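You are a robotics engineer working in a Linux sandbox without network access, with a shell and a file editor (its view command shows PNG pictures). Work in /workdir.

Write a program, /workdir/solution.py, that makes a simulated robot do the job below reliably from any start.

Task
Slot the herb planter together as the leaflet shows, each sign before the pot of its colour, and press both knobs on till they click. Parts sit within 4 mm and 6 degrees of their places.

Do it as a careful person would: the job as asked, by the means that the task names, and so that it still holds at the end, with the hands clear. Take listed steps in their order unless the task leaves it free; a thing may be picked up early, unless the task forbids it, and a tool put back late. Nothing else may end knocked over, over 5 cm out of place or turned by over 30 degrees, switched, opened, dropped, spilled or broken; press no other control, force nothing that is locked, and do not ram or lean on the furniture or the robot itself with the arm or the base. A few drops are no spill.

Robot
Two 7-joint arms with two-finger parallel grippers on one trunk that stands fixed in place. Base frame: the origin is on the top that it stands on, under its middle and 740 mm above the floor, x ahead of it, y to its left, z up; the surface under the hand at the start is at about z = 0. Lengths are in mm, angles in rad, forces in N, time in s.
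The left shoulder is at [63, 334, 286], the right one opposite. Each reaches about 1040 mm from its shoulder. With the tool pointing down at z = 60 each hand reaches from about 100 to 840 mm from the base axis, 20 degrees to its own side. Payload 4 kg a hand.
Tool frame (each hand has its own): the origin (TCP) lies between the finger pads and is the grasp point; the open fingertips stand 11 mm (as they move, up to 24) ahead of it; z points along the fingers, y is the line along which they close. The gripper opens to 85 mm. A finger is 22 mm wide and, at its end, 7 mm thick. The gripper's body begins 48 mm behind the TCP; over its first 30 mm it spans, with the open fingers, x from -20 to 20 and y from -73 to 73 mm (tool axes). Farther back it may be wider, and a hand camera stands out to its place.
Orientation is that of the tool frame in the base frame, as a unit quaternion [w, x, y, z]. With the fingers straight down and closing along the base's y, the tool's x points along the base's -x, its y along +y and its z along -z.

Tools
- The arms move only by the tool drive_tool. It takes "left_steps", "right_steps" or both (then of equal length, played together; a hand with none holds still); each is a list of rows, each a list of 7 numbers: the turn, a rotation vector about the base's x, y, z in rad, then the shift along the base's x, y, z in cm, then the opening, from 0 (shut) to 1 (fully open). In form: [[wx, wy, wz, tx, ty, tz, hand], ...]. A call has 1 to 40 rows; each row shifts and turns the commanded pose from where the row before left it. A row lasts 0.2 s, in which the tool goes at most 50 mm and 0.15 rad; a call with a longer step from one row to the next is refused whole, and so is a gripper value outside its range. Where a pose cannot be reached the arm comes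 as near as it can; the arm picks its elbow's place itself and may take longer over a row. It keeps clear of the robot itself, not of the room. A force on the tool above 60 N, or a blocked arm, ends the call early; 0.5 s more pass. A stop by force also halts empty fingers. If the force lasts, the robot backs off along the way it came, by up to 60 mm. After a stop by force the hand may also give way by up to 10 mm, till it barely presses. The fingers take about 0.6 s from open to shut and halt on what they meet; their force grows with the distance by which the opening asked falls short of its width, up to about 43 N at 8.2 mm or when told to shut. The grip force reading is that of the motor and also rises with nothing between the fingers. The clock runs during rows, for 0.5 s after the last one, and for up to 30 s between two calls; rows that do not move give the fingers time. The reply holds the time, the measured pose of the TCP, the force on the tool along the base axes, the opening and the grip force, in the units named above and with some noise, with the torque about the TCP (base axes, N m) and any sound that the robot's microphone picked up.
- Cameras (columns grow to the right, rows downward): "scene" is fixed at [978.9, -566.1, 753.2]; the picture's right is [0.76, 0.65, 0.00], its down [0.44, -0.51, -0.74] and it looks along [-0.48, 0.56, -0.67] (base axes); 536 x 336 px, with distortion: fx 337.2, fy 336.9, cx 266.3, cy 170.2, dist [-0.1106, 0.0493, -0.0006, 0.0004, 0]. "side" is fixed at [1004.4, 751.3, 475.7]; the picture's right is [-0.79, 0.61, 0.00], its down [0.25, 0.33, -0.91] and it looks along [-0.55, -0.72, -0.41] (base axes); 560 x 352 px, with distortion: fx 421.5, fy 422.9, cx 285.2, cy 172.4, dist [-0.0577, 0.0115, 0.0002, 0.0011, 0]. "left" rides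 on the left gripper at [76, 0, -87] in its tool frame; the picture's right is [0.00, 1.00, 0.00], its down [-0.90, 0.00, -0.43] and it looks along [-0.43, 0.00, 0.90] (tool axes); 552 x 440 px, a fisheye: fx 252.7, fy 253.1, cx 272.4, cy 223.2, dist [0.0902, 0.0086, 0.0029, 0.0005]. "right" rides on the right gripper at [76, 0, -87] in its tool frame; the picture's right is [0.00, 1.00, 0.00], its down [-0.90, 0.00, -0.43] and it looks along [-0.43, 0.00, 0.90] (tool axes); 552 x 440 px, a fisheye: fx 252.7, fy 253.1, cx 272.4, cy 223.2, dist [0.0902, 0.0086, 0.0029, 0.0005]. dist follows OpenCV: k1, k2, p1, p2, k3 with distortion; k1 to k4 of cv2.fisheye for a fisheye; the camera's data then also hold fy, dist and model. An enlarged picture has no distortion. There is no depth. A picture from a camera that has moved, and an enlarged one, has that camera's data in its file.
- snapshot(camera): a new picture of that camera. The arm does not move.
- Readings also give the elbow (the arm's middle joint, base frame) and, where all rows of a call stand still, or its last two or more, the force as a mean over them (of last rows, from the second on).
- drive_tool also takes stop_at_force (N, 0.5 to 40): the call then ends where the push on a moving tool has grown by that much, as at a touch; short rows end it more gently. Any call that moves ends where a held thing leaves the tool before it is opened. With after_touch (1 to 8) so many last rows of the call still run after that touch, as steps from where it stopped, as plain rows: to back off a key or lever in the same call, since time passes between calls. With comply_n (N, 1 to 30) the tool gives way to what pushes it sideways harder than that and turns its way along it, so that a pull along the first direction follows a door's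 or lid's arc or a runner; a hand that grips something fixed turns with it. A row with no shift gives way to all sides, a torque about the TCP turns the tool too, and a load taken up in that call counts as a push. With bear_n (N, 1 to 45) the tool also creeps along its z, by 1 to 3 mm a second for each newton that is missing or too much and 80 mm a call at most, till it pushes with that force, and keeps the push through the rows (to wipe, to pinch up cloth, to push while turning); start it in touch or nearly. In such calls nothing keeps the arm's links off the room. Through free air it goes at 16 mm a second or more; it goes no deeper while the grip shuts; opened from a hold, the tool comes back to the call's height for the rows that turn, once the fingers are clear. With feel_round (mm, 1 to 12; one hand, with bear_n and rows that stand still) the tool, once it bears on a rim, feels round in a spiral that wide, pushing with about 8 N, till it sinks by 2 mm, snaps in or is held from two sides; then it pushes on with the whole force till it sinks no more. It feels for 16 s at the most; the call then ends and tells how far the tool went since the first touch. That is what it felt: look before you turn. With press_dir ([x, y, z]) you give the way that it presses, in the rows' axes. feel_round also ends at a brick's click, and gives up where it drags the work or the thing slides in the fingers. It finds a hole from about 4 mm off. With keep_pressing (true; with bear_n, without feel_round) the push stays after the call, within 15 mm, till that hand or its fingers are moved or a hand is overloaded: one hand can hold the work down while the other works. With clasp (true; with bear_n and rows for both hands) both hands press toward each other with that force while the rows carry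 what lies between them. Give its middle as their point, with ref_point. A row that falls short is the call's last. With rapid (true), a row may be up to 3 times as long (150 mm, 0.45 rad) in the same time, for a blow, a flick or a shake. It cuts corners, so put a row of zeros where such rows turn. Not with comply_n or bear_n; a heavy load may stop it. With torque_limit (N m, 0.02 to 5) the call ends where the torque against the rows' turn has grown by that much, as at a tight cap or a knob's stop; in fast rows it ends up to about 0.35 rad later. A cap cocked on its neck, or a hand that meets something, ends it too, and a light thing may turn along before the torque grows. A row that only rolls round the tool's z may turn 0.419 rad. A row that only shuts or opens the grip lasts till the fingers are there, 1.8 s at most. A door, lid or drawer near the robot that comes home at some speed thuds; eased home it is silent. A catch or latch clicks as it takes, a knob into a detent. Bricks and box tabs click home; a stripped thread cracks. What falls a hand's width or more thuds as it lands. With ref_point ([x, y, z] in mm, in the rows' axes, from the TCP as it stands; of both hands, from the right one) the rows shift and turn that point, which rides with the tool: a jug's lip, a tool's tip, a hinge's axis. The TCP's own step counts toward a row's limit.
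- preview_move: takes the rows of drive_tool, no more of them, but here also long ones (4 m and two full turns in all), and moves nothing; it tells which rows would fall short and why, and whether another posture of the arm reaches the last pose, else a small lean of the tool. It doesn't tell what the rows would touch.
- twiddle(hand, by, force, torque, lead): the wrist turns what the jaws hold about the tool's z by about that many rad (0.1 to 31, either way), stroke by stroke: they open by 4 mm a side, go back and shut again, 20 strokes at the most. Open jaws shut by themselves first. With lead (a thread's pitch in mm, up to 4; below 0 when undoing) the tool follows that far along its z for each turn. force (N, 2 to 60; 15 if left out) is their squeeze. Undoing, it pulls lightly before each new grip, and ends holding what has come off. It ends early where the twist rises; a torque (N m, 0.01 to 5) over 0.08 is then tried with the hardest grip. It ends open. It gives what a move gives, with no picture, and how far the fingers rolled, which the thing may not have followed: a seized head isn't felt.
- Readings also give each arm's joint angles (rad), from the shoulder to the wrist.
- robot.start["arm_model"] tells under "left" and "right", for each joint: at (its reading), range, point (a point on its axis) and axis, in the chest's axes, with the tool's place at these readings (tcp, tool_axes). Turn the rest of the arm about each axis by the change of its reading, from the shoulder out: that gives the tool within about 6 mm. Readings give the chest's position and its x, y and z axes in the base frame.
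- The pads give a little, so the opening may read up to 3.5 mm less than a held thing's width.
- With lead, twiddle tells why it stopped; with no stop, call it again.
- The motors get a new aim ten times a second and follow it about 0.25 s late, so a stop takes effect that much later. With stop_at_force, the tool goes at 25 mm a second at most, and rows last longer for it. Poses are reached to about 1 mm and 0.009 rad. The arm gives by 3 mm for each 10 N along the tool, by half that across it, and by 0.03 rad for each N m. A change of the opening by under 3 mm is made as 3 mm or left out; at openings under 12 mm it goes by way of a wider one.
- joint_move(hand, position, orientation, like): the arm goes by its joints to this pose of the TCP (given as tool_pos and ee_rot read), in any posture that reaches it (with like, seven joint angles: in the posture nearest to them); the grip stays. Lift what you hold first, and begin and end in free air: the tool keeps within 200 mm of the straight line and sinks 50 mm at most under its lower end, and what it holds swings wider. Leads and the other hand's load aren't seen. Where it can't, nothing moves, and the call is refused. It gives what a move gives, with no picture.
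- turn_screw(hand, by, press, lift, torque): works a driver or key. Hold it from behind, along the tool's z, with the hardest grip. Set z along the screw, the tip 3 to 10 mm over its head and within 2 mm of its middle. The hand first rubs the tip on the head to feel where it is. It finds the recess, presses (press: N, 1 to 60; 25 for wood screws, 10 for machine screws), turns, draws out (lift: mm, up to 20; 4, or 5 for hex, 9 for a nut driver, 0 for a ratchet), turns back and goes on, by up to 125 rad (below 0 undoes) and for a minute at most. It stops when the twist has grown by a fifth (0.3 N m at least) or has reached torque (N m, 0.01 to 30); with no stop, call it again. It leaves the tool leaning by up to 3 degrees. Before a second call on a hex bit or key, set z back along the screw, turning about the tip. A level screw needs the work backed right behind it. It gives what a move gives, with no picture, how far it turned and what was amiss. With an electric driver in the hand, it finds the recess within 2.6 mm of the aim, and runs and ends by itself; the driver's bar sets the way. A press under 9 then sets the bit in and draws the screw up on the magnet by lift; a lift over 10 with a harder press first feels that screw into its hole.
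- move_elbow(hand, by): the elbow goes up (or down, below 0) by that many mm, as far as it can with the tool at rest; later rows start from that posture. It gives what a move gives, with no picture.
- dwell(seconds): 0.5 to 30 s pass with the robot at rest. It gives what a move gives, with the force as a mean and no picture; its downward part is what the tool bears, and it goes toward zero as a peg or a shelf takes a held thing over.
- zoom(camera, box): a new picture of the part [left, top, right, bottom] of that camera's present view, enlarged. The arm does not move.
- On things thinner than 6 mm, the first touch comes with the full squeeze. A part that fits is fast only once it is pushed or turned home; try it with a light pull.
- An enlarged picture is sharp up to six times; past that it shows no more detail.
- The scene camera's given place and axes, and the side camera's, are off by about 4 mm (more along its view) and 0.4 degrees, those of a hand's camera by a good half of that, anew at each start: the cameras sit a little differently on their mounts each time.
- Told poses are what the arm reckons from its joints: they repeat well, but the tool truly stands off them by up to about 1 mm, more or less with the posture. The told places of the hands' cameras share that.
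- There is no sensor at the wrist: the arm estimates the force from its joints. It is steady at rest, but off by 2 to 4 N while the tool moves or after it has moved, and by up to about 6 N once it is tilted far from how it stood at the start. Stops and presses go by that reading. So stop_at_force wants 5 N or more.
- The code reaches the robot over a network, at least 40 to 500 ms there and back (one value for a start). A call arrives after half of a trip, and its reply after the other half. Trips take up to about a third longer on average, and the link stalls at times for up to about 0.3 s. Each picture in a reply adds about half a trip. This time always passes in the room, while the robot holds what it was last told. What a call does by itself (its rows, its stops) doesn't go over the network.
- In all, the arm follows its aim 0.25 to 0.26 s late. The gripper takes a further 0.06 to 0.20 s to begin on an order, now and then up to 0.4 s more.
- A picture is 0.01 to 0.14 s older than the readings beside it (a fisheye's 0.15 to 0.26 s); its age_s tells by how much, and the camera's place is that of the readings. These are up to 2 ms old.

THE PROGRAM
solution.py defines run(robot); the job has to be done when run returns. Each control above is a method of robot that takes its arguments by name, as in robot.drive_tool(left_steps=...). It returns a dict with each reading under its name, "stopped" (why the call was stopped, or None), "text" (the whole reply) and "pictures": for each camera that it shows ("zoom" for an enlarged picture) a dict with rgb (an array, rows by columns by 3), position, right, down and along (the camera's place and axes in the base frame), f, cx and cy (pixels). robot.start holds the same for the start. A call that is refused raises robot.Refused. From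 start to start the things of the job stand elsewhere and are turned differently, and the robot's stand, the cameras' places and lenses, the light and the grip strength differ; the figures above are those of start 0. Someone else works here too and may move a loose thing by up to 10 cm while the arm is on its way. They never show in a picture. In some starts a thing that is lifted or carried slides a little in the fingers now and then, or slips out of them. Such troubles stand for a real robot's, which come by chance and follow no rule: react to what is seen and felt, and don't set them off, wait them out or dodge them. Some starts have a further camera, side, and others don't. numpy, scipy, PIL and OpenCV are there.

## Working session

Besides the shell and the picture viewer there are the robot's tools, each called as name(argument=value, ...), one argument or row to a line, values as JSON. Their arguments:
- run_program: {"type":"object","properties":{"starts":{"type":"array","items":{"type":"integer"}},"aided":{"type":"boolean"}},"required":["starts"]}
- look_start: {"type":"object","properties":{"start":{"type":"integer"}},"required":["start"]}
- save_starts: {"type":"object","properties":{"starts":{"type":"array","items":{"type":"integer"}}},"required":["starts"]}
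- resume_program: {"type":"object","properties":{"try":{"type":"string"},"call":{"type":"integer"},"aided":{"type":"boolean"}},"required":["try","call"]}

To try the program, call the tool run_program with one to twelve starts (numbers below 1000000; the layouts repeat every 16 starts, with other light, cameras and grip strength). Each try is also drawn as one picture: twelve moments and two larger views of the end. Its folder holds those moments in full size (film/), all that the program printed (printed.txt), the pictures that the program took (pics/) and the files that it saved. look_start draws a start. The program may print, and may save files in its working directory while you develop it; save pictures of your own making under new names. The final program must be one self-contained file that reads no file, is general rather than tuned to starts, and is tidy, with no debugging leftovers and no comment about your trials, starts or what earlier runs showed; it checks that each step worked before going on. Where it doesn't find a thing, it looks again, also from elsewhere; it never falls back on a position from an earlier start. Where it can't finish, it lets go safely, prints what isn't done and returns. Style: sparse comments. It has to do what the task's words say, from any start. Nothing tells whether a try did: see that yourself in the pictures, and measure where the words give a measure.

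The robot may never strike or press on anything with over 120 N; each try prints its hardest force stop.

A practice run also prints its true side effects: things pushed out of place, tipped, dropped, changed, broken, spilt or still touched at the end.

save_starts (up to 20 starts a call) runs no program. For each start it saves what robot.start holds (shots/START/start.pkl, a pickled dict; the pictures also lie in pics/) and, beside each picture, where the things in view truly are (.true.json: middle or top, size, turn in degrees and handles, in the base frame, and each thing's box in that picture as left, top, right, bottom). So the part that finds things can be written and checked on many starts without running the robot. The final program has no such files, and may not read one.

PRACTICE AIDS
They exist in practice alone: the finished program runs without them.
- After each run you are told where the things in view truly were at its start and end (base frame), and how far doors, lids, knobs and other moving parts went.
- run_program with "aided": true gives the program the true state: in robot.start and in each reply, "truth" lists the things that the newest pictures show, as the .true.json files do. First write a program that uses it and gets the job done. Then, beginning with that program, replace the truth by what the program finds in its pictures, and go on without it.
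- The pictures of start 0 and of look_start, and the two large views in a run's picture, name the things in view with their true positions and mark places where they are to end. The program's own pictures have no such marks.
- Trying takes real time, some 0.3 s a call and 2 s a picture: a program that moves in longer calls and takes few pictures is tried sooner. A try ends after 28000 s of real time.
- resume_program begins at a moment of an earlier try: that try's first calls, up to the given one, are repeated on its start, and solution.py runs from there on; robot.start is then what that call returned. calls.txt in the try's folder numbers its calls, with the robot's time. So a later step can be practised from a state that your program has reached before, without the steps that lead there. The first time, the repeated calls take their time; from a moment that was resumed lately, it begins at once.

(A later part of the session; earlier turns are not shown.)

```bash
cd /workdir && cp solution.py old/solution_v7_final.py && sed -n 1,520p solution.py
```

```text
"""Slots the herb planter together, guided by fitting part models to camera pictures."""
from collections import namedtuple
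from contextlib import suppress
from copy import copy
from functools import cached_property, lru_cache
from itertools import islice, product

import cv2
import numpy as np
from scipy.spatial.transform import Rotation

X, Y, Z = np.eye(3)
HANDS = ("left", "right")
COLOURS = ("green", "orange", "purple")
MATERIALS = ("wood", "burnt", "black", "board", "pale") + COLOURS
WOOD, BURNT, BLACK, BOARD, PALE = range(5)
RANDOM = np.random.default_rng(0)


# ---------------------------------------------------------------- poses (4 x 4, mm)

def pose(rotation=np.eye(3), position=(0, 0, 0)):
    T = np.eye(4)
    T[:3, :3], T[:3, 3] = rotation, position
    return T


def shift(x=0.0, y=0.0, z=0.0):
    return pose(position=(x, y, z))


def rot(vector):
    return Rotation.from_rotvec(vector).as_matrix()


def rotvec(R):
    return Rotation.from_matrix(R).as_rotvec()


def turn(axis, degrees):
    return pose(rot(axis * np.radians(degrees)))


def inv(T):
    return pose(T[:3, :3].T, -T[:3, :3].T @ T[:3, 3])


def rigid(T):
    return pose(rot(rotvec(T[:3, :3])), T[:3, 3])


def apply(T, points):
    return np.asarray(points) @ T[:3, :3].T + T[:3, 3]


def apply_each(poses, points):
    return points @ poses[:, :3, :3].transpose(0, 2, 1) + poses[:, None, :3, 3]


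def norm(v):
    return np.linalg.norm(v, axis=-1)


def unit(v):
    return v / np.maximum(norm(v), 1e-12)[..., None]


def heading(T):
    return np.degrees(np.arctan2(T[1, 0], T[0, 0]))


def angle(a, b):
    return np.degrees(np.arccos(np.clip(unit(a) @ unit(b), -1, 1)))


def swing(a, b):
    """The shortest turn, as a rotation vector, that takes direction a to b."""
    return unit(np.cross(a, b)) * np.radians(angle(a, b))


DOWN = turn(X, 180)


def downward(position, yaw):
    return shift(*position) @ turn(Z, yaw) @ DOWN


# ---------------------------------------------------------------- shapes

def rectangle(x, y, width, depth):
    return [(x + i * width / 2, y + j * depth / 2) for i, j in ((-1, -1), (1, -1), (1, 1), (-1, 1))]


def circle(x, y, radius, count=32):
    return [(x + radius * np.cos(a), y + radius * np.sin(a)) for a in np.arange(count) * 2 * np.pi / count]


def mirrored(half, about=0.0):
    return [(about + p[0], *p[1:]) for p in half] + [(about - p[0], *p[1:]) for p in half[::-1]]


def edge_samples(a, b, normals, materials, sharp, step):
    """Rows of: point, tangent, both faces' normals, their materials, whether the edge is sharp."""
    count = max(1, round(norm(b - a) / step))
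    points = a + (b - a) * ((np.arange(count) + 0.5) / count)[:, None]
    return np.hstack([points, np.tile(np.r_[unit(b - a), normals[0], normals[1], materials, sharp], (count, 1))])


class Profile:
    """Signed distance to a flat outline with holes; negative inside."""
    SCALE, RIM = 4, 16

    def __init__(self, loops):
        loops = [np.array([p[:2] for p in loop], float) for loop in loops]
        self.lo, self.hi = loops[0].min(0), loops[0].max(0)
        self.origin = self.lo - self.RIM
        mask = np.zeros(((self.hi - self.lo + 2 * self.RIM) * self.SCALE).astype(int)[::-1], np.uint8)
        cv2.fillPoly(mask, [np.round((p - self.origin) * self.SCALE).astype(np.int32) for p in loops], 1)
        outer, inner = (cv2.distanceTransform(m, cv2.DIST_L2, 5) for m in (1 - mask, mask))
        self.field = (outer - np.maximum(inner - 1, 0)) / self.SCALE

    def distance(self, u, v):
        col = np.clip((u - self.origin[0]) * self.SCALE + 0.5, 0, self.field.shape[1] - 1).astype(int)
        row = np.clip((v - self.origin[1]) * self.SCALE + 0.5, 0, self.field.shape[0] - 1).astype(int)
        return self.field[row, col]


class Slab:
    """A sheet cut to an anticlockwise outline. A corner's third value is its own thickness."""

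    def __init__(self, outline, thickness, frame, face, rim, holes=(), step=2.0):
        self.profile, self.half, self.frame = Profile([outline, *holes]), thickness / 2, frame
        self.lo, self.hi = np.r_[self.profile.lo, -self.half], np.r_[self.profile.hi, self.half]
        edges, skin = [], []
        for loop in [outline] + [hole[::-1] for hole in holes]:
            top = np.array([(p[0], p[1], (p[2] if len(p) > 2 else thickness) / 2) for p in loop])
            low = top * (1, 1, -1)
            out = unit(np.cross(top - np.roll(top, 1, 0), Z))
            for i in range(len(top)):
                for ring, side in ((top, Z), (low, -Z)):
                    edges.append(edge_samples(ring[i - 1], ring[i], (side, out[i]), (face, rim), 1, step))
                skin += [np.r_[p[:2], 0, out[i], rim] for p in edges[-1][::2]]
                sharp = out[i - 1] @ out[i] < 0.9
                edges.append(edge_samples(low[i - 1], top[i - 1], (out[i - 1], out[i]), (rim, rim), sharp, step))
        u, v = np.meshgrid(*(np.linspace(a + 1.5, b - 1.5, 2 + int((b - a) / step / 2))
                             for a, b in zip(self.lo[:2], self.hi[:2])))
        inner = self.profile.distance(u, v) < -1
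        for side in (1, -1):
            rest = np.tile((side * self.half, 0, 0, side, face), (inner.sum(), 1))
            skin.append(np.column_stack([u[inner], v[inner], rest]))
        self.edges, self.skin = np.vstack(edges), np.vstack(skin)

    def distance(self, p):
        return np.maximum(self.profile.distance(p[..., 0], p[..., 1]), np.abs(p[..., 2]) - self.half)


class Lathe:
    """A solid of revolution about z; the (radius, z) section runs anticlockwise."""
    FACETS = 48

    def __init__(self, section, material, step):
        self.profile, self.frame = Profile([mirrored(section)]), np.eye(4)
        radius, height = self.profile.hi
        self.lo, self.hi = np.array([-radius, -radius, 0]), np.array([radius, radius, height])
        ring = np.array([(r, 0, z) for r, z in [(0, section[0][1]), *section, (0, section[-1][1])]], float)
        out = unit(np.cross(Y, np.diff(ring, axis=0)))
        half, both = rot(Z * np.pi / self.FACETS), (material, material)
        edges = [np.r_[ring[i], Y, out[i - 1], out[i], both, 1] for i in range(1, len(out))]
        skin = []
        for i, n in enumerate(out):
            line = edge_samples(ring[i], ring[i + 1], (half @ n, half.T @ n), both, 0, step)
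            skin += [np.r_[p[:3], n, material] for p in line[::2]]
            if n[0] > 0.1:
                edges.append(line)
        turns = [turn(Z, 360 * k / self.FACETS) for k in range(self.FACETS)]
        self.edges = np.vstack([moved(T, np.vstack(edges), 3) for T in turns])
        self.skin = np.vstack([moved(T, np.vstack(skin), 1) for T in turns[::2]])

    def distance(self, p):
        return self.profile.distance(np.hypot(p[..., 0], p[..., 1]), p[..., 2])


def moved(T, rows, directions):
    rows = rows.copy()
    rows[:, :3] = apply(T, rows[:, :3])
    for k in range(3, 3 + 3 * directions, 3):
        rows[:, k:k + 3] = rows[:, k:k + 3] @ T[:3, :3].T
    return rows


class Shape:
    def __init__(self, *solids):
        self.solids = solids
        edges = [moved(s.frame, s.edges, 3) for s in solids]
        for i, solid in enumerate(solids):
            for other in solids:
                if other is not solid:
                    edges[i] = edges[i][other.distance(apply(inv(other.frame), edges[i][:, :3])) > 0.3]
        self.edges = np.vstack(edges)
        self.skin = np.vstack([moved(s.frame, s.skin, 1) for s in solids])
        self.points = np.vstack([self.edges[self.edges[:, 14] > 0, :3], self.skin[:, :3]])
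        self.lo, self.hi = self.points.min(0), self.points.max(0)
        self.middle, self.radius = (self.lo + self.hi) / 2, norm(self.hi - self.lo) / 2
        self.levers = np.sqrt(self.radius ** 2 - (self.hi - self.middle) ** 2)
        ways = np.array([d for d in product((-1, 0, 1), repeat=3) if any(d)])
        self.hull = self.points[(self.points @ ways.T).argmax(0)]
        self.sketches = {}

    def contour(self, eye):
        """The edges that show from the eye, as rows of: point, tangent, the normal of the face
        that is turned to the eye, the other face's normal and the first face's material."""
        e = self.edges
        first, second = ((e[:, k:k + 3] * (eye - e[:, :3])).sum(1) > 0 for k in (6, 9))
        crease = first & second & (e[:, 14] > 0) & ((e[:, 12] != e[:, 13]) | (e[:, 12] > PALE))
        return np.vstack([e[first & ~second, :13], e[crease | (second & ~first)][:, np.r_[0:6, 9:12, 6:9, 13]]])

    def distance(self, points):
        return np.min([s.distance(apply(inv(s.frame), points)) for s in self.solids], axis=0)

    def gap(self, T, U):
        """How far the shape at one pose stands out from itself at another."""
        return np.abs(self.distance(apply(inv(U) @ T, self.hull))).max()

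    def hides(self, T, eye, points):
        """Which points this shape, at pose T, hides from the eye. Rays end short of the camera's housing."""
        hidden = np.zeros(len(points), bool)
        for solid in self.solids:
            local = inv(T @ solid.frame)
            p = apply(local, points)
            ray = 0.85 * (apply(local, eye) - p) + 1e-9
            a, b = (solid.lo - p) / ray, (solid.hi - p) / ray
            near, far = np.minimum(a, b).max(1).clip(0), np.maximum(a, b).min(1).clip(None, 1)
            hit = np.flatnonzero((near < far) & ~hidden)
            t = near[hit, None] + (far - near)[hit, None] * np.linspace(0.1, 0.99, 32) ** 2
            hidden[hit] = (solid.distance(p[hit, None] + t[..., None] * ray[hit, None]) < -0.2).any(1)
        return hidden


def joined(parts):
    """One shape for several parts as they stand, in the frame of the first."""
    solids = []
    for part in parts:
        for solid in map(copy, part.shape.solids):
            solid.frame = inv(parts[0].T) @ part.T @ solid.frame
            solids.append(solid)
    return Shape(*solids)


def block(x, y, width, depth, bottom, top, face=PALE, rim=PALE, holes=()):
    return Slab(rectangle(x, y, width, depth), top - bottom, shift(z=(top + bottom) / 2), face, rim, holes)


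def tenon(frame, at, width, thickness, root, tip, bevel):
    neck = tip + np.sign(root - tip) * bevel * 1.75
    half = [(width / 2 - bevel, tip, thickness - 2 * bevel), (width / 2, neck), (width / 2, root)]
    return Slab(mirrored(half if tip < root else half[::-1], at), thickness, frame, WOOD, WOOD, step=1.2)


ACROSS, ALONG = pose(np.column_stack([Y, Z, X])), turn(X, 90)
SIGN_STANDS = ((-101.5, -76), (-29.5, -62), (42.5, -76))


@lru_cache(None)
def shape_of(kind, colour=None):
    """A part's frame has x along the planter, z up and its origin under the part's middle."""
    ends = (-110, 110)
    if kind == "floor":
        slots = [rectangle(x, y, 6.6, 20.6) for x in ends for y in (-24, 24)]
        return Shape(block(0, 0, 250, 104, 6, 18, WOOD, BURNT, slots))
    if kind == "panel":
        half = [(50, 11), (50, 53), (46, 53), (44.3, 50), (44.3, 35), (37.7, 35), (37.7, 50), (36, 53),
                (14, 53), (14, 127), (10, 131)]
        return Shape(Slab(mirrored(half), 6, ACROSS, WOOD, BURNT), tenon(ACROSS, 0, 10, 6, 131, 150, 1.3),
                     *(tenon(ACROSS, y, 20, 6, 11, 0, 1.3) for y in (-24, 24)))
    if kind == "rail":
        half = [(105, 0), (106.7, 3), (106.7, 18), (113.3, 18), (113.3, 3), (115, 0), (125, 0), (125, 36)]
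        return Shape(Slab(mirrored(half), 6, ALONG, WOOD, BURNT))
    if kind == "deck":
        holes = [rectangle(x, 0, 7, 29) for x in ends]
        for x in (-68, 0, 68):
            holes += [circle(x, 6, 26.4), rectangle(x, -31, 12.8, 5.8)]
        return Shape(block(0, 0, 250, 104, 0, 6, WOOD, BURNT, holes))
    if kind == "bar":
        return Shape(block(0, 0, 250, 26, 0, 9, WOOD, BURNT, [rectangle(x, 0, 6.8, 10.8) for x in ends]))
    if kind == "pot":
        section = [(21, 0), (26, 50), (28, 50), (28, 62), (24.5, 62), (19, 3)]
        return Shape(Lathe(section, MATERIALS.index(colour), 4))
    if kind == "sign":
        plate = Slab(mirrored([(26, 30), (26, 50), (22, 54)]), 5, ALONG, MATERIALS.index(colour), BURNT, step=1.2)
        return Shape(plate, tenon(ALONG, 0, 12, 5, 30, 0, 0.75))
    if kind == "knob":
        return Shape(Lathe([(6, 11), (7, 0), (11, 0), (11, 14), (8, 17)], BLACK, 1.5))
    if kind == "leaflet":
        return Shape(Slab(rectangle(0, 148.5, 420, 297), 2, turn(X, 63), PALE, PALE, step=3.5))
    board = block(0, 0, 270, 260, 0, 6, BOARD, BURNT)
    if kind == "pot board":
        return Shape(board, *(block(x + dx, 66, 4, 70, 6, 28) for x in (62.5, 110.5) for dx in (-5.5, 5.5)),
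                     *(block(x, y, 20, 14, 6, 24, holes=[rectangle(x, y, 14, 7)]) for x, y in SIGN_STANDS),
                     *(Slab(circle(107, y, 5.5, 16), 7, shift(z=9.5), PALE, PALE) for y in (-28, -84)))
    return Shape(board, *(block(x, y + dy, 16, 4, 6, 20) for x in (-60, 60) for y in (76, 114) for dy in (-5.5, 5.5)),
                 *(block(x, -59.5, 8, 80, 6, 20) for x in (-95, 95)), *(block(x, 33, 8, 20, 6, 20) for x in (-75, 75)))


def reach(opening):
    """How far the fingertips stand ahead of the TCP."""
    return np.sqrt(56.6 ** 2 - (opening / 2 - 6.3) ** 2) - 32.6


@lru_cache(None)
def palm():
    return (Slab(mirrored([(42, -95), (42, -75), (22, -47)]), 44, ACROSS, BLACK, BLACK, step=5),
            Slab(circle(0, 0, 46, 12), 265, shift(z=-227.5), BLACK, BLACK, step=10),
            block(-45, 0, 26, 36, -125, -83, BLACK, BLACK), block(77, 0, 40, 34, -125, -90, BLACK, BLACK),
            Slab(rectangle(53, 0, 34, 92), 34, shift(z=-162), PALE, PALE, step=5))


@lru_cache(32)
def gripper_shape(opening):
    y, tip = opening / 2, reach(opening)
    elbow = -60 - 0.35 * opening
    links = [(y, tip - 38), (y, tip - 46), (min(y + 2, 22), -50), (40, -88), (64 + y / 7, elbow - 10),
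             (65 + y / 6, elbow), (y + 33, tip - 46), (y + 14, tip - 38)]
    outlines = ((rectangle(y + 3.5, tip - 19, 7, 38), 22, 1.5), (rectangle(y + 10.5, tip - 22, 7, 32), 15, 2),
                (links, 36, 4))
    return Shape(*palm(), *(Slab(outline, width, turn(Z, side) @ ACROSS, BLACK, BLACK, step=step)
                            for side in (0, 180) for outline, width, step in outlines))


class Part:
    def __init__(self, kind, colour=None, seat=(0, 0, 0), stored=(0, 0, 0)):
        self.kind, self.colour, self.shape = kind, colour, shape_of(kind, colour)
        self.name = f"{colour} {kind}" if colour else kind
        self.seat, self.stored = shift(*seat), shift(*stored)
        self.T, self.taken_from, self.missed_at = None, [], []

    @property
    def middle(self):
        return apply(self.T, self.shape.middle)

    @property
    def points(self):
        return apply(self.T, self.shape.points)


# ---------------------------------------------------------------- fitting models to pictures

class View:
    """An enlarged (pinhole) picture, its camera's pose and the grippers that may block it."""

    def __init__(self, camera, picture, mount, grippers):
        self.camera, self.grippers = camera, grippers
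        self.told = camera_pose(picture)
        self.T = self.told @ mount
        self.f, self.centre = picture["f"], np.array([picture["cx"], picture["cy"]])
        self.rgb = cv2.GaussianBlur(np.asarray(picture["rgb"], np.float32), (0, 0), 0.7)
        self.size = np.array(self.rgb.shape[1::-1])

    @property
    def eye(self):
        return self.T[:3, 3]

    def project(self, points):
        p = apply(inv(self.T), points)
        depth = np.maximum(p[..., 2], 1)
        return p[..., :2] / depth[..., None] * self.f + self.centre, depth

    def sees(self, points, blockers):
        pixel, _ = self.project(points)
        seen = ((pixel > 4) & (pixel < self.size - 5)).all(1)
        for shape, T in self.grippers + blockers:
            index = np.flatnonzero(seen)
            off_ray = np.cross(unit(points[index] - self.eye), apply(T, shape.middle) - self.eye)
            index = index[norm(off_ray) < shape.radius]
            if len(index):
                seen[index] = ~shape.hides(T, self.eye, points[index])
        return seen

    @cached_property
    def materials(self):
        """For each material, how many pixels away the nearest colour that may be it lies."""
        hue, saturation, value = cv2.split(cv2.cvtColor(self.rgb, cv2.COLOR_RGB2HSV))

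        def tint(middle, width, least):
            return (np.abs((hue - middle + 180) % 360 - 180) < width) & (saturation > least) & (value > 7)

        brown, cream = tint(35, 14, 0.22), tint(42, 22, 0.09) & (value > 165)
        masks = (brown | cream, value < 110, (value < 85) & (value * saturation < 22), brown, value > 60,
                 tint(120, 35, 0.35), tint(6, 15, 0.72), tint(285, 40, 0.3))
        return np.array([distance_map(cv2.medianBlur(mask.astype(np.uint8), 3) > 0) for mask in masks])

    def sample(self, pixels):
        return cv2.remap(self.rgb, pixels.astype(np.float32), None, cv2.INTER_LINEAR, borderMode=cv2.BORDER_REPLICATE)


def distance_map(mask):
    return np.minimum(cv2.distanceTransform((~mask).astype(np.uint8), cv2.DIST_L2, 3), 255).astype(np.uint8)


def camera_pose(picture):
    axes = np.column_stack([picture["right"], picture["down"], picture["along"]])
    return rigid(pose(axes, picture["position"]))


def brighter_side(material, upward):
    """1 where the picture should be brighter beyond a face's edge, -1 where darker, else 0."""
    return ((material == BURNT) | (material == BLACK)) * 1 - ((material == WOOD) & (upward > 0.7))


class Outline:
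    """The edges of a part that show in a view, each with the picture's edges that lie near it."""
    PEAKS = 4

    def __init__(self, view, part, blockers, span):
        self.view, self.part = view, part
        e = part.shape.contour(apply(inv(part.T), view.eye))
        e = e[view.sees(apply(part.T, e[:, :3]), blockers)]
        self.local = e[:, :3]
        self.pixel, depth = view.project(apply(part.T, self.local))
        self.scale = view.f / depth
        along, outward = (view.project(apply(part.T, self.local + e[:, k:k + 3]))[0] - self.pixel for k in (3, 9))
        self.length = np.minimum(norm(along) / self.scale, 1)
        along = unit(along)
        self.normal = along[:, ::-1] * (1, -1)
        self.normal *= np.where((outward * self.normal).sum(1) < 0, -1, 1)[:, None]
        if len(e):
            polarity = brighter_side(e[:, 12], e[:, 6:9] @ part.T[2, :3])
            self.scan(along, polarity, int(np.clip(span * self.scale.max(), 3, 40)) + 3)

    def scan(self, along, polarity, span):
        offsets = np.arange(-span, span + 1)
        line = self.pixel[:, None] + offsets[:, None] * self.normal[:, None]
        a, b, c = (self.view.sample(line + k * along[:, None]) for k in (-1.5, 0, 1.5))
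        mean = (a + b + c) / 3
        step = (mean[:, 2:] - mean[:, :-2]) / 2
        slope, sideways = norm(step), norm(c - a)[:, 1:-1] / 3
        contrast = slope / (norm(mean[:, 1:-1]) + 40)
        strength = np.clip((contrast - 0.012) / 0.05, 0, 1) * (sideways < 0.5 * slope + 1)
        strength *= np.where(polarity[:, None] * step[..., 1] < -0.3 * slope, 0.25, 1)
        before, here, after = slope[:, :-2], slope[:, 1:-1], slope[:, 2:]
        strength = strength[:, 1:-1] * ((here >= before) & (here > after))
        strongest = cv2.dilate(here, np.ones((1, 9), np.uint8))
        strength *= np.clip(2 * here / (strongest + 1e-6), 0, 1) ** 2
        place = offsets[2:-2] + 0.5 * (after - before) / np.maximum(2 * here - before - after, 1e-6)
        best = np.argsort(-strength, 1)[:, :self.PEAKS]
        self.peaks, self.strength = (np.take_along_axis(m, best, 1) for m in (place.clip(-99, 99), strength))

    def match(self, tolerance):
        """Per point: how many pixels off the likeliest edge lies, and how much it counts."""
        pixel, _ = self.view.project(apply(self.part.T, self.local))
        off = self.peaks - ((pixel - self.pixel) * self.normal).sum(1)[:, None]
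        width = np.maximum(tolerance * self.scale, 0.8)[:, None]
        weight = self.strength * np.exp(-0.5 * (off / width) ** 2)
        best = (np.arange(len(off)), weight.argmax(1))
        return off[best], weight[best] * self.length

    def gradients(self):
        """The points, and how their pixels move along the normals as they shift in the base frame."""
        points = apply(self.part.T, self.local)
        pixel, depth = self.view.project(points)
        back = -((pixel - self.view.centre) * self.normal).sum(1)
        return points, np.column_stack([self.normal * self.view.f, back]) / depth[:, None] @ self.view.T[:3, :3].T


class Freedom:
    """A rigid motion that a fit may give to some parts or views.

    Its spread (three turns in degrees, three shifts in mm) counts in the axes of `frame`,
    or in each member's own axes if there is none. It goes `limit` times as far at the most.
    """

    def __init__(self, members, turns, shifts, frame=None, limit=np.inf):
        self.members, self.frame, self.limit = members, frame, limit
        self.spread = np.r_[np.radians(turns) * np.ones(3), shifts * np.ones(3)] + 1e-6
        self.total = np.zeros(6)

    @property
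    def motion(self):
        return pose(rot(self.total[:3]), self.total[3:])

    def jacobian(self, outline, points, gradients):
        for member, sign in ((outline.part, 1), (outline.view, -1)):
            if member in self.members:
                F = member.T if self.frame is None else self.frame
                g = sign * gradients @ F[:3, :3]
                return np.hstack([np.cross(apply(inv(F), points), g), g])
        return np.zeros((len(points), 6))

    def move(self, step):
        step = np.clip(self.total + step, -self.limit * self.spread, self.limit * self.spread) - self.total
        self.total += step
        D = pose(rot(step[:3]), step[3:])
        for member in self.members:
            F = member.T if self.frame is None else self.frame
            member.T = rigid(F @ D @ inv(F) @ member.T)


def placed(parts):
    return [(p.shape, p.T) for p in dict.fromkeys(parts) if p.T is not None]


def outlines(views, parts, scene, span):
    found = [Outline(view, part, placed([*parts, *scene]), span) for view in views for part in parts]
    return [o for o in found if len(o.local)]


def fit(views, parts, freedoms, scene=(), tolerances=(2.0, 0.8, 0.3)):
    """Moves parts and views, within their freedoms, till the models' edges lie on the pictures'."""
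    prior = np.concatenate([f.spread for f in freedoms]) ** -2.0
    for tolerance in tolerances:
        found = outlines(views, parts, scene, 3 * tolerance)
        rows = []
        for o in found:
            points, gradients = o.gradients()
            rows.append(np.hstack([f.jacobian(o, points, gradients) for f in freedoms]))
        for shrink in (1, 1, 0.8, 0.6, 0.5):
            H, b = np.diag(prior), -prior * np.concatenate([f.total for f in freedoms])
            for o, J in zip(found, rows):
                off, weight = o.match(tolerance * shrink)
                weight = weight / (1 + (0.4 * o.scale) ** 2)
                H += J.T @ (J * weight[:, None])
```

run_program(
  starts=[1020,1021,1022,1023,1024,1025,1026,1027,1028,1029],
)

```text
start 1020: the program ran to its end; ended at 912 s after 721 calls; force stops 0; side effects: none; picture: runs/030_start1020/film.png
truly, at the start (base frame, mm): planter floor middle [413.0, 30.0, 9.0], turned 93.0 degrees; end panel middle [384.0, 383.0, 81.0], turned 86.0 degrees; side rail middle [381.0, -257.0, 24.0], turned 89.0 degrees; end panel middle [387.0, 431.0, 81.0], turned 86.0 degrees; side rail middle [343.0, -256.0, 24.0], turned 89.0 degrees; planter deck middle [516.0, -259.0, 23.0], turned 89.0 degrees; handle bar middle [424.0, -258.0, 25.0], turned 89.0 degrees; herb pot middle [350.0, 225.0, 37.0], turned 86.0 degrees; basil sign middle [515.0, 210.0, 33.0], turned 86.0 degrees; herb pot middle [355.0, 312.0, 37.0], turned 86.0 degrees; thyme sign middle [506.0, 282.0, 33.0], turned 86.0 degrees; herb pot middle [428.0, 263.0, 37.0], turned 86.0 degrees; sage sign middle [525.0, 353.0, 33.0], turned 86.0 degrees; locking knob middle [550.0, 430.0, 15.0], turned 14.0 degrees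; locking knob middle [466.0, 376.0, 15.0], turned 162.0 degrees; planter leaflet middle [174.0, -46.0, 133.0], turned 91.0 degrees
truly, at the end (base frame, mm): planter floor middle [412.0, 30.0, 9.0], turned 93.0 degrees; end panel middle [418.0, -80.0, 82.0], turned 93.0 degrees; side rail middle [372.0, 28.0, 42.0], turned 93.0 degrees; end panel middle [407.0, 140.0, 82.0], turned 93.0 degrees; side rail middle [453.0, 32.0, 42.0], turned 93.0 degrees; planter deck middle [412.0, 30.0, 63.0], turned 93.0 degrees; handle bar middle [413.0, 30.0, 143.0], turned 93.0 degrees; herb pot middle [410.0, -39.0, 49.0], turned 48.0 degrees; basil sign middle [446.0, -37.0, 63.0], turned 93.0 degrees; herb pot middle [406.0, 29.0, 49.0], turned 48.0 degrees; thyme sign middle [443.0, 32.0, 63.0], turned 93.0 degrees; herb pot middle [402.0, 97.0, 49.0], turned 33.0 degrees; sage sign middle [439.0, 100.0, 63.0], turned 92.0 degrees; locking knob middle [407.0, 140.0, 156.0], turned -48.0 degrees; locking knob middle [418.0, -80.0, 156.0], turned 95.0 degrees; pot board middle [445.0, 316.0, 14.0], turned 86.0 degrees
The planter is assembled and both knobs have clicked.

start 1021: the program ran to its end; ended at 661 s after 711 calls; force stops 0; side effects: none; picture: runs/030_start1021/film.png
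truly, at the start (base frame, mm): planter floor middle [565.0, 30.0, 9.0], turned 93.0 degrees; end panel middle [426.0, 388.0, 81.0], turned 89.0 degrees; side rail middle [431.0, -272.0, 24.0], turned 88.0 degrees; end panel middle [427.0, 436.0, 81.0], turned 89.0 degrees; side rail middle [393.0, -271.0, 24.0], turned 88.0 degrees; planter deck middle [567.0, -276.0, 23.0], turned 88.0 degrees; handle bar middle [474.0, -273.0, 25.0], turned 88.0 degrees; herb pot middle [401.0, 228.0, 37.0], turned 89.0 degrees; basil sign middle [567.0, 222.0, 33.0], turned 89.0 degrees; herb pot middle [401.0, 316.0, 37.0], turned 89.0 degrees; thyme sign middle [553.0, 294.0, 33.0], turned 89.0 degrees; herb pot middle [477.0, 271.0, 37.0], turned 89.0 degrees; sage sign middle [568.0, 366.0, 33.0], turned 89.0 degrees; locking knob middle [552.0, 435.0, 15.0], turned -133.0 degrees; locking knob middle [640.0, 458.0, 9.0], turned -26.0 degrees; planter leaflet middle [183.0, -24.0, 133.0], turned 91.0 degrees
truly, at the end (base frame, mm): planter floor middle [565.0, 30.0, 9.0], turned 93.0 degrees; end panel middle [571.0, -80.0, 82.0], turned 93.0 degrees; side rail middle [524.0, 28.0, 42.0], turned 93.0 degrees; end panel middle [559.0, 140.0, 82.0], turned 93.0 degrees; side rail middle [606.0, 32.0, 42.0], turned 93.0 degrees; planter deck middle [565.0, 30.0, 63.0], turned 93.0 degrees; handle bar middle [565.0, 30.0, 143.0], turned 93.0 degrees; herb pot middle [562.0, -39.0, 49.0], turned 48.0 degrees; basil sign middle [600.0, -37.0, 63.0], turned 93.0 degrees; herb pot middle [559.0, 30.0, 49.0], turned 63.0 degrees; thyme sign middle [597.0, 31.0, 63.0], turned 93.0 degrees; herb pot middle [555.0, 97.0, 49.0], turned 48.0 degrees; sage sign middle [593.0,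 99.0, 63.0], turned 93.0 degrees; locking knob middle [571.0, -80.0, 156.0], turned 169.0 degrees; locking knob middle [559.0, 140.0, 156.0], turned -45.0 degrees; pot board middle [491.0, 325.0, 14.0], turned 89.0 degrees
The planter is assembled and both knobs have clicked.

start 1022: the program ran to its end; ended at 882 s after 719 calls; force stops 0; side effects: none; picture: runs/030_start1022/film.png
truly, at the start (base frame, mm): planter floor middle [495.0, 16.0, 9.0], turned 119.0 degrees; end panel middle [440.0, 379.0, 81.0], turned 91.0 degrees; side rail middle [444.0, -281.0, 24.0], turned 84.0 degrees; end panel middle [440.0, 427.0, 81.0], turned 91.0 degrees; side rail middle [407.0, -277.0, 24.0], turned 84.0 degrees; planter deck middle [579.0, -294.0, 23.0], turned 84.0 degrees; handle bar middle [487.0, -285.0, 25.0], turned 84.0 degrees; herb pot middle [418.0, 218.0, 37.0], turned 91.0 degrees; basil sign middle [584.0, 216.0, 33.0], turned 91.0 degrees; herb pot middle [417.0, 306.0, 37.0], turned 91.0 degrees; thyme sign middle [569.0, 288.0, 33.0], turned 91.0 degrees; herb pot middle [494.0, 263.0, 37.0], turned 91.0 degrees; sage sign middle [583.0, 360.0, 33.0], turned 91.0 degrees; locking knob middle [632.0, 456.0, 12.0], turned -37.0 degrees; locking knob middle [536.0, 393.0, 15.0], turned -138.0 degrees; pot board middle [507.0, 317.0, 14.0], turned 91.0 degrees
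truly, at the end (base frame, mm): planter floor middle [495.0, 16.0, 9.0], turned 119.0 degrees; end panel middle [549.0, -80.0, 82.0], turned 119.0 degrees; side rail middle [460.0, -4.0, 42.0], turned 119.0 degrees; end panel middle [442.0, 112.0, 82.0], turned 119.0 degrees; side rail middle [531.0, 36.0, 42.0], turned 119.0 degrees; planter deck middle [496.0, 16.0, 63.0], turned 119.0 degrees; handle bar middle [495.0, 16.0, 143.0], turned 119.0 degrees; herb pot middle [523.0, -47.0, 49.0], turned 75.0 degrees; basil sign middle [556.0, -29.0, 63.0], turned 119.0 degrees; herb pot middle [490.0, 13.0, 49.0], turned 44.0 degrees; thyme sign middle [523.0, 31.0, 63.0], turned 119.0 degrees; herb pot middle [458.0, 72.0, 49.0], turned 44.0 degrees; sage sign middle [490.0, 90.0, 63.0], turned 119.0 degrees; locking knob middle [442.0, 112.0, 156.0], turned -123.0 degrees; locking knob middle [549.0, -80.0, 156.0], turned -178.0 degrees; pot board middle [507.0, 317.0, 14.0], turned 91.0 degrees
The planter is assembled and both knobs have clicked.

start 1023: the program ran to its end; ended at 816 s after 837 calls; force stops 0; side effects: none; picture: runs/030_start1023/film.png
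truly, at the start (base frame, mm): planter floor middle [492.0, 5.0, 9.0], turned 96.0 degrees; end panel middle [484.0, 377.0, 81.0], turned 92.0 degrees; side rail middle [503.0, -292.0, 24.0], turned 93.0 degrees; end panel middle [482.0, 425.0, 81.0], turned 92.0 degrees; side rail middle [465.0, -294.0, 24.0], turned 93.0 degrees; planter deck middle [638.0, -284.0, 23.0], turned 93.0 degrees; handle bar middle [546.0, -289.0, 25.0], turned 93.0 degrees; herb pot middle [467.0, 216.0, 37.0], turned 92.0 degrees; basil sign middle [633.0, 219.0, 33.0], turned 92.0 degrees; herb pot middle [463.0, 304.0, 37.0], turned 92.0 degrees; thyme sign middle [616.0, 291.0, 33.0], turned 92.0 degrees; herb pot middle [541.0, 263.0, 37.0], turned 92.0 degrees; sage sign middle [627.0, 363.0, 33.0], turned 92.0 degrees; locking knob middle [652.0, 391.0, 15.0], turned -173.0 degrees; locking knob middle [652.0, 452.0, 15.0], turned -129.0 degrees; pot board middle [552.0, 318.0, 14.0], turned 92.0 degrees
truly, at the end (base frame, mm): planter floor middle [492.0, 5.0, 9.0], turned 96.0 degrees; end panel middle [503.0, -104.0, 82.0], turned 96.0 degrees; side rail middle [451.0, 1.0, 42.0], turned 96.0 degrees; end panel middle [481.0, 114.0, 82.0], turned 96.0 degrees; side rail middle [533.0, 10.0, 42.0], turned 96.0 degrees; planter deck middle [492.0, 5.0, 63.0], turned 96.0 degrees; handle bar middle [492.0, 5.0, 143.0], turned 96.0 degrees; herb pot middle [494.0, -64.0, 49.0], turned 71.0 degrees; basil sign middle [530.0, -60.0, 63.0], turned 96.0 degrees; herb pot middle [486.0, 4.0, 49.0], turned 66.0 degrees; thyme sign middle [523.0, 8.0, 63.0], turned 96.0 degrees; herb pot middle [480.0, 72.0, 49.0], turned 35.0 degrees; sage sign middle [516.0, 76.0, 63.0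], turned 96.0 degrees; locking knob middle [503.0, -104.0, 156.0], turned 126.0 degrees; locking knob middle [481.0, 114.0, 156.0], turned -171.0 degrees; pot board middle [552.0, 318.0, 14.0], turned 92.0 degrees
purple pot: the purple pot has moved
purple pot: stopped in row 7 (left hand): the held thing left the tool; the commanded pose is now the measured one
The planter is assembled and both knobs have clicked.

start 1024: the program ran to its end; ended at 932 s after 771 calls; force stops 0; side effects: none; picture: runs/030_start1024/film.png
truly, at the start (base frame, mm): planter floor middle [435.0, -26.0, 9.0], turned 90.0 degrees; end panel middle [427.0, 384.0, 81.0], turned 86.0 degrees; side rail middle [445.0, -303.0, 24.0], turned 89.0 degrees; end panel middle [431.0, 432.0, 81.0], turned 86.0 degrees; side rail middle [407.0, -303.0, 24.0], turned 89.0 degrees; planter deck middle [580.0, -306.0, 23.0], turned 89.0 degrees; handle bar middle [488.0, -304.0, 25.0], turned 89.0 degrees; herb pot middle [391.0, 227.0, 37.0], turned 86.0 degrees; basil sign middle [556.0, 210.0, 33.0], turned 86.0 degrees; herb pot middle [398.0, 314.0, 37.0], turned 86.0 degrees; thyme sign middle [548.0, 283.0, 33.0], turned 86.0 degrees; herb pot middle [470.0, 265.0, 37.0], turned 86.0 degrees; sage sign middle [567.0, 353.0, 33.0], turned 86.0 degrees; locking knob middle [642.0, 324.0, 9.0], turned -39.0 degrees; locking knob middle [539.0, 439.0, 15.0], turned 167.0 degrees; pot board middle [488.0, 317.0, 14.0], turned 86.0 degrees
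truly, at the end (base frame, mm): planter floor middle [435.0, -26.0, 9.0], turned 90.0 degrees; end panel middle [435.0, -136.0, 82.0], turned 90.0 degrees; side rail middle [394.0, -26.0, 42.0], turned 90.0 degrees; end panel middle [436.0, 84.0, 82.0], turned 90.0 degrees; side rail middle [476.0, -26.0, 42.0], turned 90.0 degrees; planter deck middle [436.0, -25.0, 63.0], turned 90.0 degrees; handle bar middle [435.0, -26.0, 143.0], turned 90.0 degrees; herb pot middle [429.0, -93.0, 49.0], turned 60.0 degrees; basil sign middle [466.0, -93.0, 63.0], turned 90.0 degrees; herb pot middle [429.0, -25.0, 49.0], turned 45.0 degrees; thyme sign middle [467.0, -25.0, 63.0], turned 89.0 degrees; herb pot middle [430.0, 43.0, 49.0], turned 29.0 degrees; sage sign middle [467.0, 43.0, 63.0], turned 90.0 degrees; locking knob middle [435.0, -136.0, 156.0], turned -78.0 degrees; locking knob middle [436.0, 84.0, 156.0], turned 127.0 degrees; pot board middle [488.0, 317.0, 14.0], turned 85.0 degrees
The planter is assembled and both knobs have clicked.

start 1025: the program ran to its end; ended at 712 s after 712 calls; force stops 0; side effects: none; picture: runs/030_start1025/film.png
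truly, at the start (base frame, mm): planter floor middle [495.0, 29.0, 9.0], turned 66.0 degrees; end panel middle [431.0, 381.0, 81.0], turned 93.0 degrees; side rail middle [445.0, -282.0, 24.0], turned 95.0 degrees; end panel middle [428.0, 429.0, 81.0], turned 93.0 degrees; side rail middle [407.0, -286.0, 24.0], turned 95.0 degrees; planter deck middle [579.0, -271.0, 23.0], turned 95.0 degrees; handle bar middle [488.0, -279.0, 25.0], turned 95.0 degrees; herb pot middle [415.0, 220.0, 37.0], turned 93.0 degrees; basil sign middle [581.0, 225.0, 33.0], turned 93.0 degrees; herb pot middle [411.0, 308.0, 37.0], turned 93.0 degrees; thyme sign middle [564.0, 296.0, 33.0], turned 93.0 degrees; herb pot middle [489.0, 268.0, 37.0], turned 93.0 degrees; sage sign middle [574.0, 368.0, 33.0], turned 93.0 degrees; locking knob middle [638.0, 394.0, 11.0], turned 116.0 degrees; locking knob middle [562.0, 427.0, 15.0], turned -142.0 degrees; planter leaflet middle [216.0, 26.0, 133.0], turned 82.0 degrees
truly, at the end (base frame, mm): planter floor middle [495.0, 29.0, 9.0], turned 67.0 degrees; end panel middle [452.0, -72.0, 82.0], turned 67.0 degrees; side rail middle [458.0, 45.0, 42.0], turned 67.0 degrees; end panel middle [539.0, 130.0, 82.0], turned 67.0 degrees; side rail middle [533.0, 13.0, 42.0], turned 67.0 degrees; planter deck middle [496.0, 29.0, 63.0], turned 67.0 degrees; handle bar middle [496.0, 29.0, 143.0], turned 67.0 degrees; herb pot middle [463.0, -31.0, 49.0], turned 82.0 degrees; basil sign middle [497.0, -46.0, 63.0], turned 67.0 degrees; herb pot middle [490.0, 31.0, 49.0], turned 37.0 degrees; thyme sign middle [525.0, 16.0, 63.0], turned 67.0 degrees; herb pot middle [517.0, 94.0, 49.0], turned 22.0 degrees; sage sign middle [551.0,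 78.0, 63.0], turned 67.0 degrees; locking knob middle [540.0, 130.0, 156.0], turned 92.0 degrees; locking knob middle [452.0, -72.0, 156.0], turned 151.0 degrees; pot board middle [500.0, 323.0, 14.0], turned 93.0 degrees
The planter is assembled and both knobs have clicked.

start 1026: the program ran to its end; ended at 916 s after 724 calls; force stops 0; side effects: none; picture: runs/030_start1026/film.png
truly, at the start (base frame, mm): planter floor middle [501.0, 40.0, 9.0], turned 80.0 degrees; end panel middle [480.0, 388.0, 81.0], turned 91.0 degrees; side rail middle [500.0, -266.0, 24.0], turned 91.0 degrees; end panel middle [479.0, 436.0, 81.0], turned 91.0 degrees; side rail middle [462.0, -266.0, 24.0], turned 91.0 degrees; planter deck middle [635.0, -263.0, 23.0], turned 91.0 degrees; handle bar middle [543.0, -265.0, 25.0], turned 91.0 degrees; herb pot middle [460.0, 228.0, 37.0], turned 91.0 degrees; basil sign middle [626.0, 228.0, 33.0], turned 91.0 degrees; herb pot middle [457.0, 316.0, 37.0], turned 91.0 degrees; thyme sign middle [610.0, 299.0, 33.0], turned 91.0 degrees; herb pot middle [535.0, 274.0, 37.0], turned 91.0 degrees; sage sign middle [622.0, 372.0, 33.0], turned 91.0 degrees; locking knob middle [573.0, 395.0, 15.0], turned 176.0 degrees; locking knob middle [650.0, 456.0, 15.0], turned 0.0 degrees; planter leaflet middle [236.0, 33.0, 133.0], turned 77.0 degrees
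truly, at the end (base frame, mm): planter floor middle [501.0, 39.0, 9.0], turned 80.0 degrees; end panel middle [481.0, -69.0, 82.0], turned 79.0 degrees; side rail middle [460.0, 47.0, 42.0], turned 80.0 degrees; end panel middle [521.0, 148.0, 82.0], turned 79.0 degrees; side rail middle [541.0, 32.0, 42.0], turned 80.0 degrees; planter deck middle [501.0, 39.0, 63.0], turned 80.0 degrees; handle bar middle [501.0, 39.0, 143.0], turned 80.0 degrees; herb pot middle [484.0, -26.0, 49.0], turned 35.0 degrees; basil sign middle [520.0, -33.0, 63.0], turned 79.0 degrees; herb pot middle [496.0, 41.0, 49.0], turned 49.0 degrees; thyme sign middle [532.0, 33.0, 63.0], turned 80.0 degrees; herb pot middle [508.0, 107.0, 49.0], turned 35.0 degrees; sage sign middle [544.0, 101.0, 63.0], turned 80.0 degrees; locking knob middle [481.0, -69.0, 156.0], turned 119.0 degrees; locking knob middle [521.0, 148.0, 156.0], turned -20.0 degrees; pot board middle [547.0, 327.0, 14.0], turned 91.0 degrees
The planter is assembled and both knobs have clicked.

start 1027: the program ran to its end; ended at 743 s after 740 calls; force stops 0; side effects: none; picture: runs/030_start1027/film.png
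truly, at the start (base frame, mm): planter floor middle [525.0, 26.0, 9.0], turned 103.0 degrees; end panel middle [434.0, 377.0, 81.0], turned 90.0 degrees; side rail middle [423.0, -292.0, 24.0], turned 94.0 degrees; end panel middle [434.0, 425.0, 81.0], turned 90.0 degrees; side rail middle [385.0, -294.0, 24.0], turned 94.0 degrees; planter deck middle [558.0, -283.0, 23.0], turned 94.0 degrees; handle bar middle [466.0, -289.0, 25.0], turned 94.0 degrees; herb pot middle [410.0, 217.0, 37.0], turned 90.0 degrees; basil sign middle [576.0, 213.0, 33.0], turned 90.0 degrees; herb pot middle [410.0, 305.0, 37.0], turned 90.0 degrees; thyme sign middle [562.0, 285.0, 33.0], turned 90.0 degrees; herb pot middle [486.0, 261.0, 37.0], turned 90.0 degrees; sage sign middle [576.0, 357.0, 33.0], turned 90.0 degrees; locking knob middle [641.0, 450.0, 9.0], turned -6.0 degrees; locking knob middle [379.0, 460.0, 12.0], turned -90.0 degrees; pot board middle [500.0, 315.0, 14.0], turned 90.0 degrees
truly, at the end (base frame, mm): planter floor middle [525.0, 26.0, 9.0], turned 103.0 degrees; end panel middle [551.0, -82.0, 82.0], turned 103.0 degrees; side rail middle [486.0, 16.0, 42.0], turned 103.0 degrees; end panel middle [500.0, 133.0, 82.0], turned 103.0 degrees; side rail middle [565.0, 35.0, 42.0], turned 103.0 degrees; planter deck middle [526.0, 25.0, 63.0], turned 103.0 degrees; handle bar middle [525.0, 26.0, 143.0], turned 103.0 degrees; herb pot middle [536.0, -42.0, 49.0], turned 58.0 degrees; basil sign middle [572.0, -34.0, 63.0], turned 104.0 degrees; herb pot middle [520.0, 24.0, 49.0], turned 58.0 degrees; thyme sign middle [556.0, 33.0, 63.0], turned 103.0 degrees; herb pot middle [505.0, 90.0, 49.0], turned 59.0 degrees; sage sign middle [540.0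, 99.0, 63.0], turned 103.0 degrees; locking knob middle [551.0, -82.0, 156.0], turned -55.0 degrees; locking knob middle [500.0, 133.0, 156.0], turned 164.0 degrees; pot board middle [500.0, 315.0, 14.0], turned 90.0 degrees
The planter is assembled and both knobs have clicked.

start 1028: the program ran to its end; ended at 995 s after 744 calls; force stops 0; side effects: none; picture: runs/030_start1028/film.png
truly, at the start (base frame, mm): planter floor middle [515.0, 5.0, 9.0], turned 114.0 degrees; end panel middle [491.0, 376.0, 81.0], turned 89.0 degrees; side rail middle [504.0, -314.0, 24.0], turned 98.0 degrees; end panel middle [491.0, 424.0, 81.0], turned 89.0 degrees; side rail middle [466.0, -319.0, 24.0], turned 98.0 degrees; planter deck middle [638.0, -295.0, 23.0], turned 98.0 degrees; handle bar middle [547.0, -308.0, 25.0], turned 98.0 degrees; herb pot middle [465.0, 216.0, 37.0], turned 89.0 degrees; basil sign middle [631.0, 210.0, 33.0], turned 89.0 degrees; herb pot middle [466.0, 304.0, 37.0], turned 89.0 degrees; thyme sign middle [618.0, 282.0, 33.0], turned 89.0 degrees; herb pot middle [541.0, 259.0, 37.0], turned 89.0 degrees; sage sign middle [633.0, 354.0, 33.0], turned 89.0 degrees; locking knob middle [682.0, 411.0, 15.0], turned 164.0 degrees; locking knob middle [585.0, 421.0, 15.0], turned 89.0 degrees; rail board middle [579.0, -303.0, 10.0], turned 98.0 degrees
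truly, at the end (base frame, mm): planter floor middle [515.0, 5.0, 9.0], turned 114.0 degrees; end panel middle [560.0, -96.0, 82.0], turned 114.0 degrees; side rail middle [478.0, -12.0, 42.0], turned -66.0 degrees; end panel middle [471.0, 105.0, 82.0], turned 114.0 degrees; side rail middle [553.0, 22.0, 42.0], turned -66.0 degrees; planter deck middle [516.0, 5.0, 63.0], turned 114.0 degrees; handle bar middle [516.0, 5.0, 143.0], turned -66.0 degrees; herb pot middle [539.0, -60.0, 49.0], turned 69.0 degrees; basil sign middle [572.0, -45.0, 63.0], turned 114.0 degrees; herb pot middle [511.0, 2.0, 49.0], turned 54.0 degrees; thyme sign middle [544.0, 17.0, 63.0], turned 114.0 degrees; herb pot middle [483.0, 64.0, 49.0], turned 69.0 degrees; sage sign middle [517.0, 79.0, 63.0], turned 115.0 degrees; locking knob middle [560.0, -96.0, 156.0], turned 151.0 degrees; locking knob middle [471.0, 105.0, 156.0], turned 42.0 degrees; pot board middle [556.0, 312.0, 14.0], turned 89.0 degrees
The planter is assembled and both knobs have clicked.

start 1029: the program ran to its end; ended at 1250 s after 1219 calls; force stops 0; side effects: none; picture: runs/030_start1029/film.png
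truly, at the start (base frame, mm): planter floor middle [484.0, 20.0, 9.0], turned 91.0 degrees; end panel middle [434.0, 377.0, 81.0], turned 90.0 degrees; side rail middle [439.0, -272.0, 24.0], turned 93.0 degrees; end panel middle [434.0, 425.0, 81.0], turned 90.0 degrees; side rail middle [402.0, -274.0, 24.0], turned 93.0 degrees; planter deck middle [575.0, -265.0, 23.0], turned 93.0 degrees; handle bar middle [482.0, -270.0, 25.0], turned 93.0 degrees; herb pot middle [410.0, 217.0, 37.0], turned 90.0 degrees; basil sign middle [576.0, 213.0, 33.0], turned 90.0 degrees; herb pot middle [410.0, 305.0, 37.0], turned 90.0 degrees; thyme sign middle [562.0, 285.0, 33.0], turned 90.0 degrees; herb pot middle [486.0, 261.0, 37.0], turned 90.0 degrees; sage sign middle [576.0, 357.0, 33.0], turned 90.0 degrees; locking knob middle [424.0, 460.0, 12.0], turned 39.0 degrees; locking knob middle [641.0, 344.0, 11.0], turned -19.0 degrees; planter leaflet middle [207.0, 29.0, 133.0], turned 76.0 degrees
truly, at the end (base frame, mm): planter floor middle [484.0, 20.0, 9.0], turned 91.0 degrees; end panel middle [486.0, -90.0, 82.0], turned 91.0 degrees; side rail middle [443.0, 19.0, 42.0], turned 91.0 degrees; end panel middle [481.0, 130.0, 82.0], turned 91.0 degrees; side rail middle [525.0, 21.0, 42.0], turned 91.0 degrees; planter deck middle [484.0, 20.0, 63.0], turned 91.0 degrees; handle bar middle [484.0, 20.0, 143.0], turned 91.0 degrees; herb pot middle [479.0, -49.0, 49.0], turned 61.0 degrees; basil sign middle [516.0, -48.0, 63.0], turned 92.0 degrees; herb pot middle [478.0, 20.0, 49.0], turned 46.0 degrees; thyme sign middle [515.0, 21.0, 63.0], turned 92.0 degrees; herb pot middle [476.0, 88.0, 49.0], turned 46.0 degrees; sage sign middle [513.0, 89.0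, 63.0], turned 91.0 degrees; locking knob middle [481.0, 130.0, 156.0], turned -38.0 degrees; locking knob middle [486.0, -90.0, 156.0], turned -129.0 degrees; pot board middle [500.0, 315.0, 14.0], turned 90.0 degrees
knob: the knob has moved
knob: the knob is not where it was
knob: the knob is not where it was
The planter is assembled and both knobs have clicked.
```

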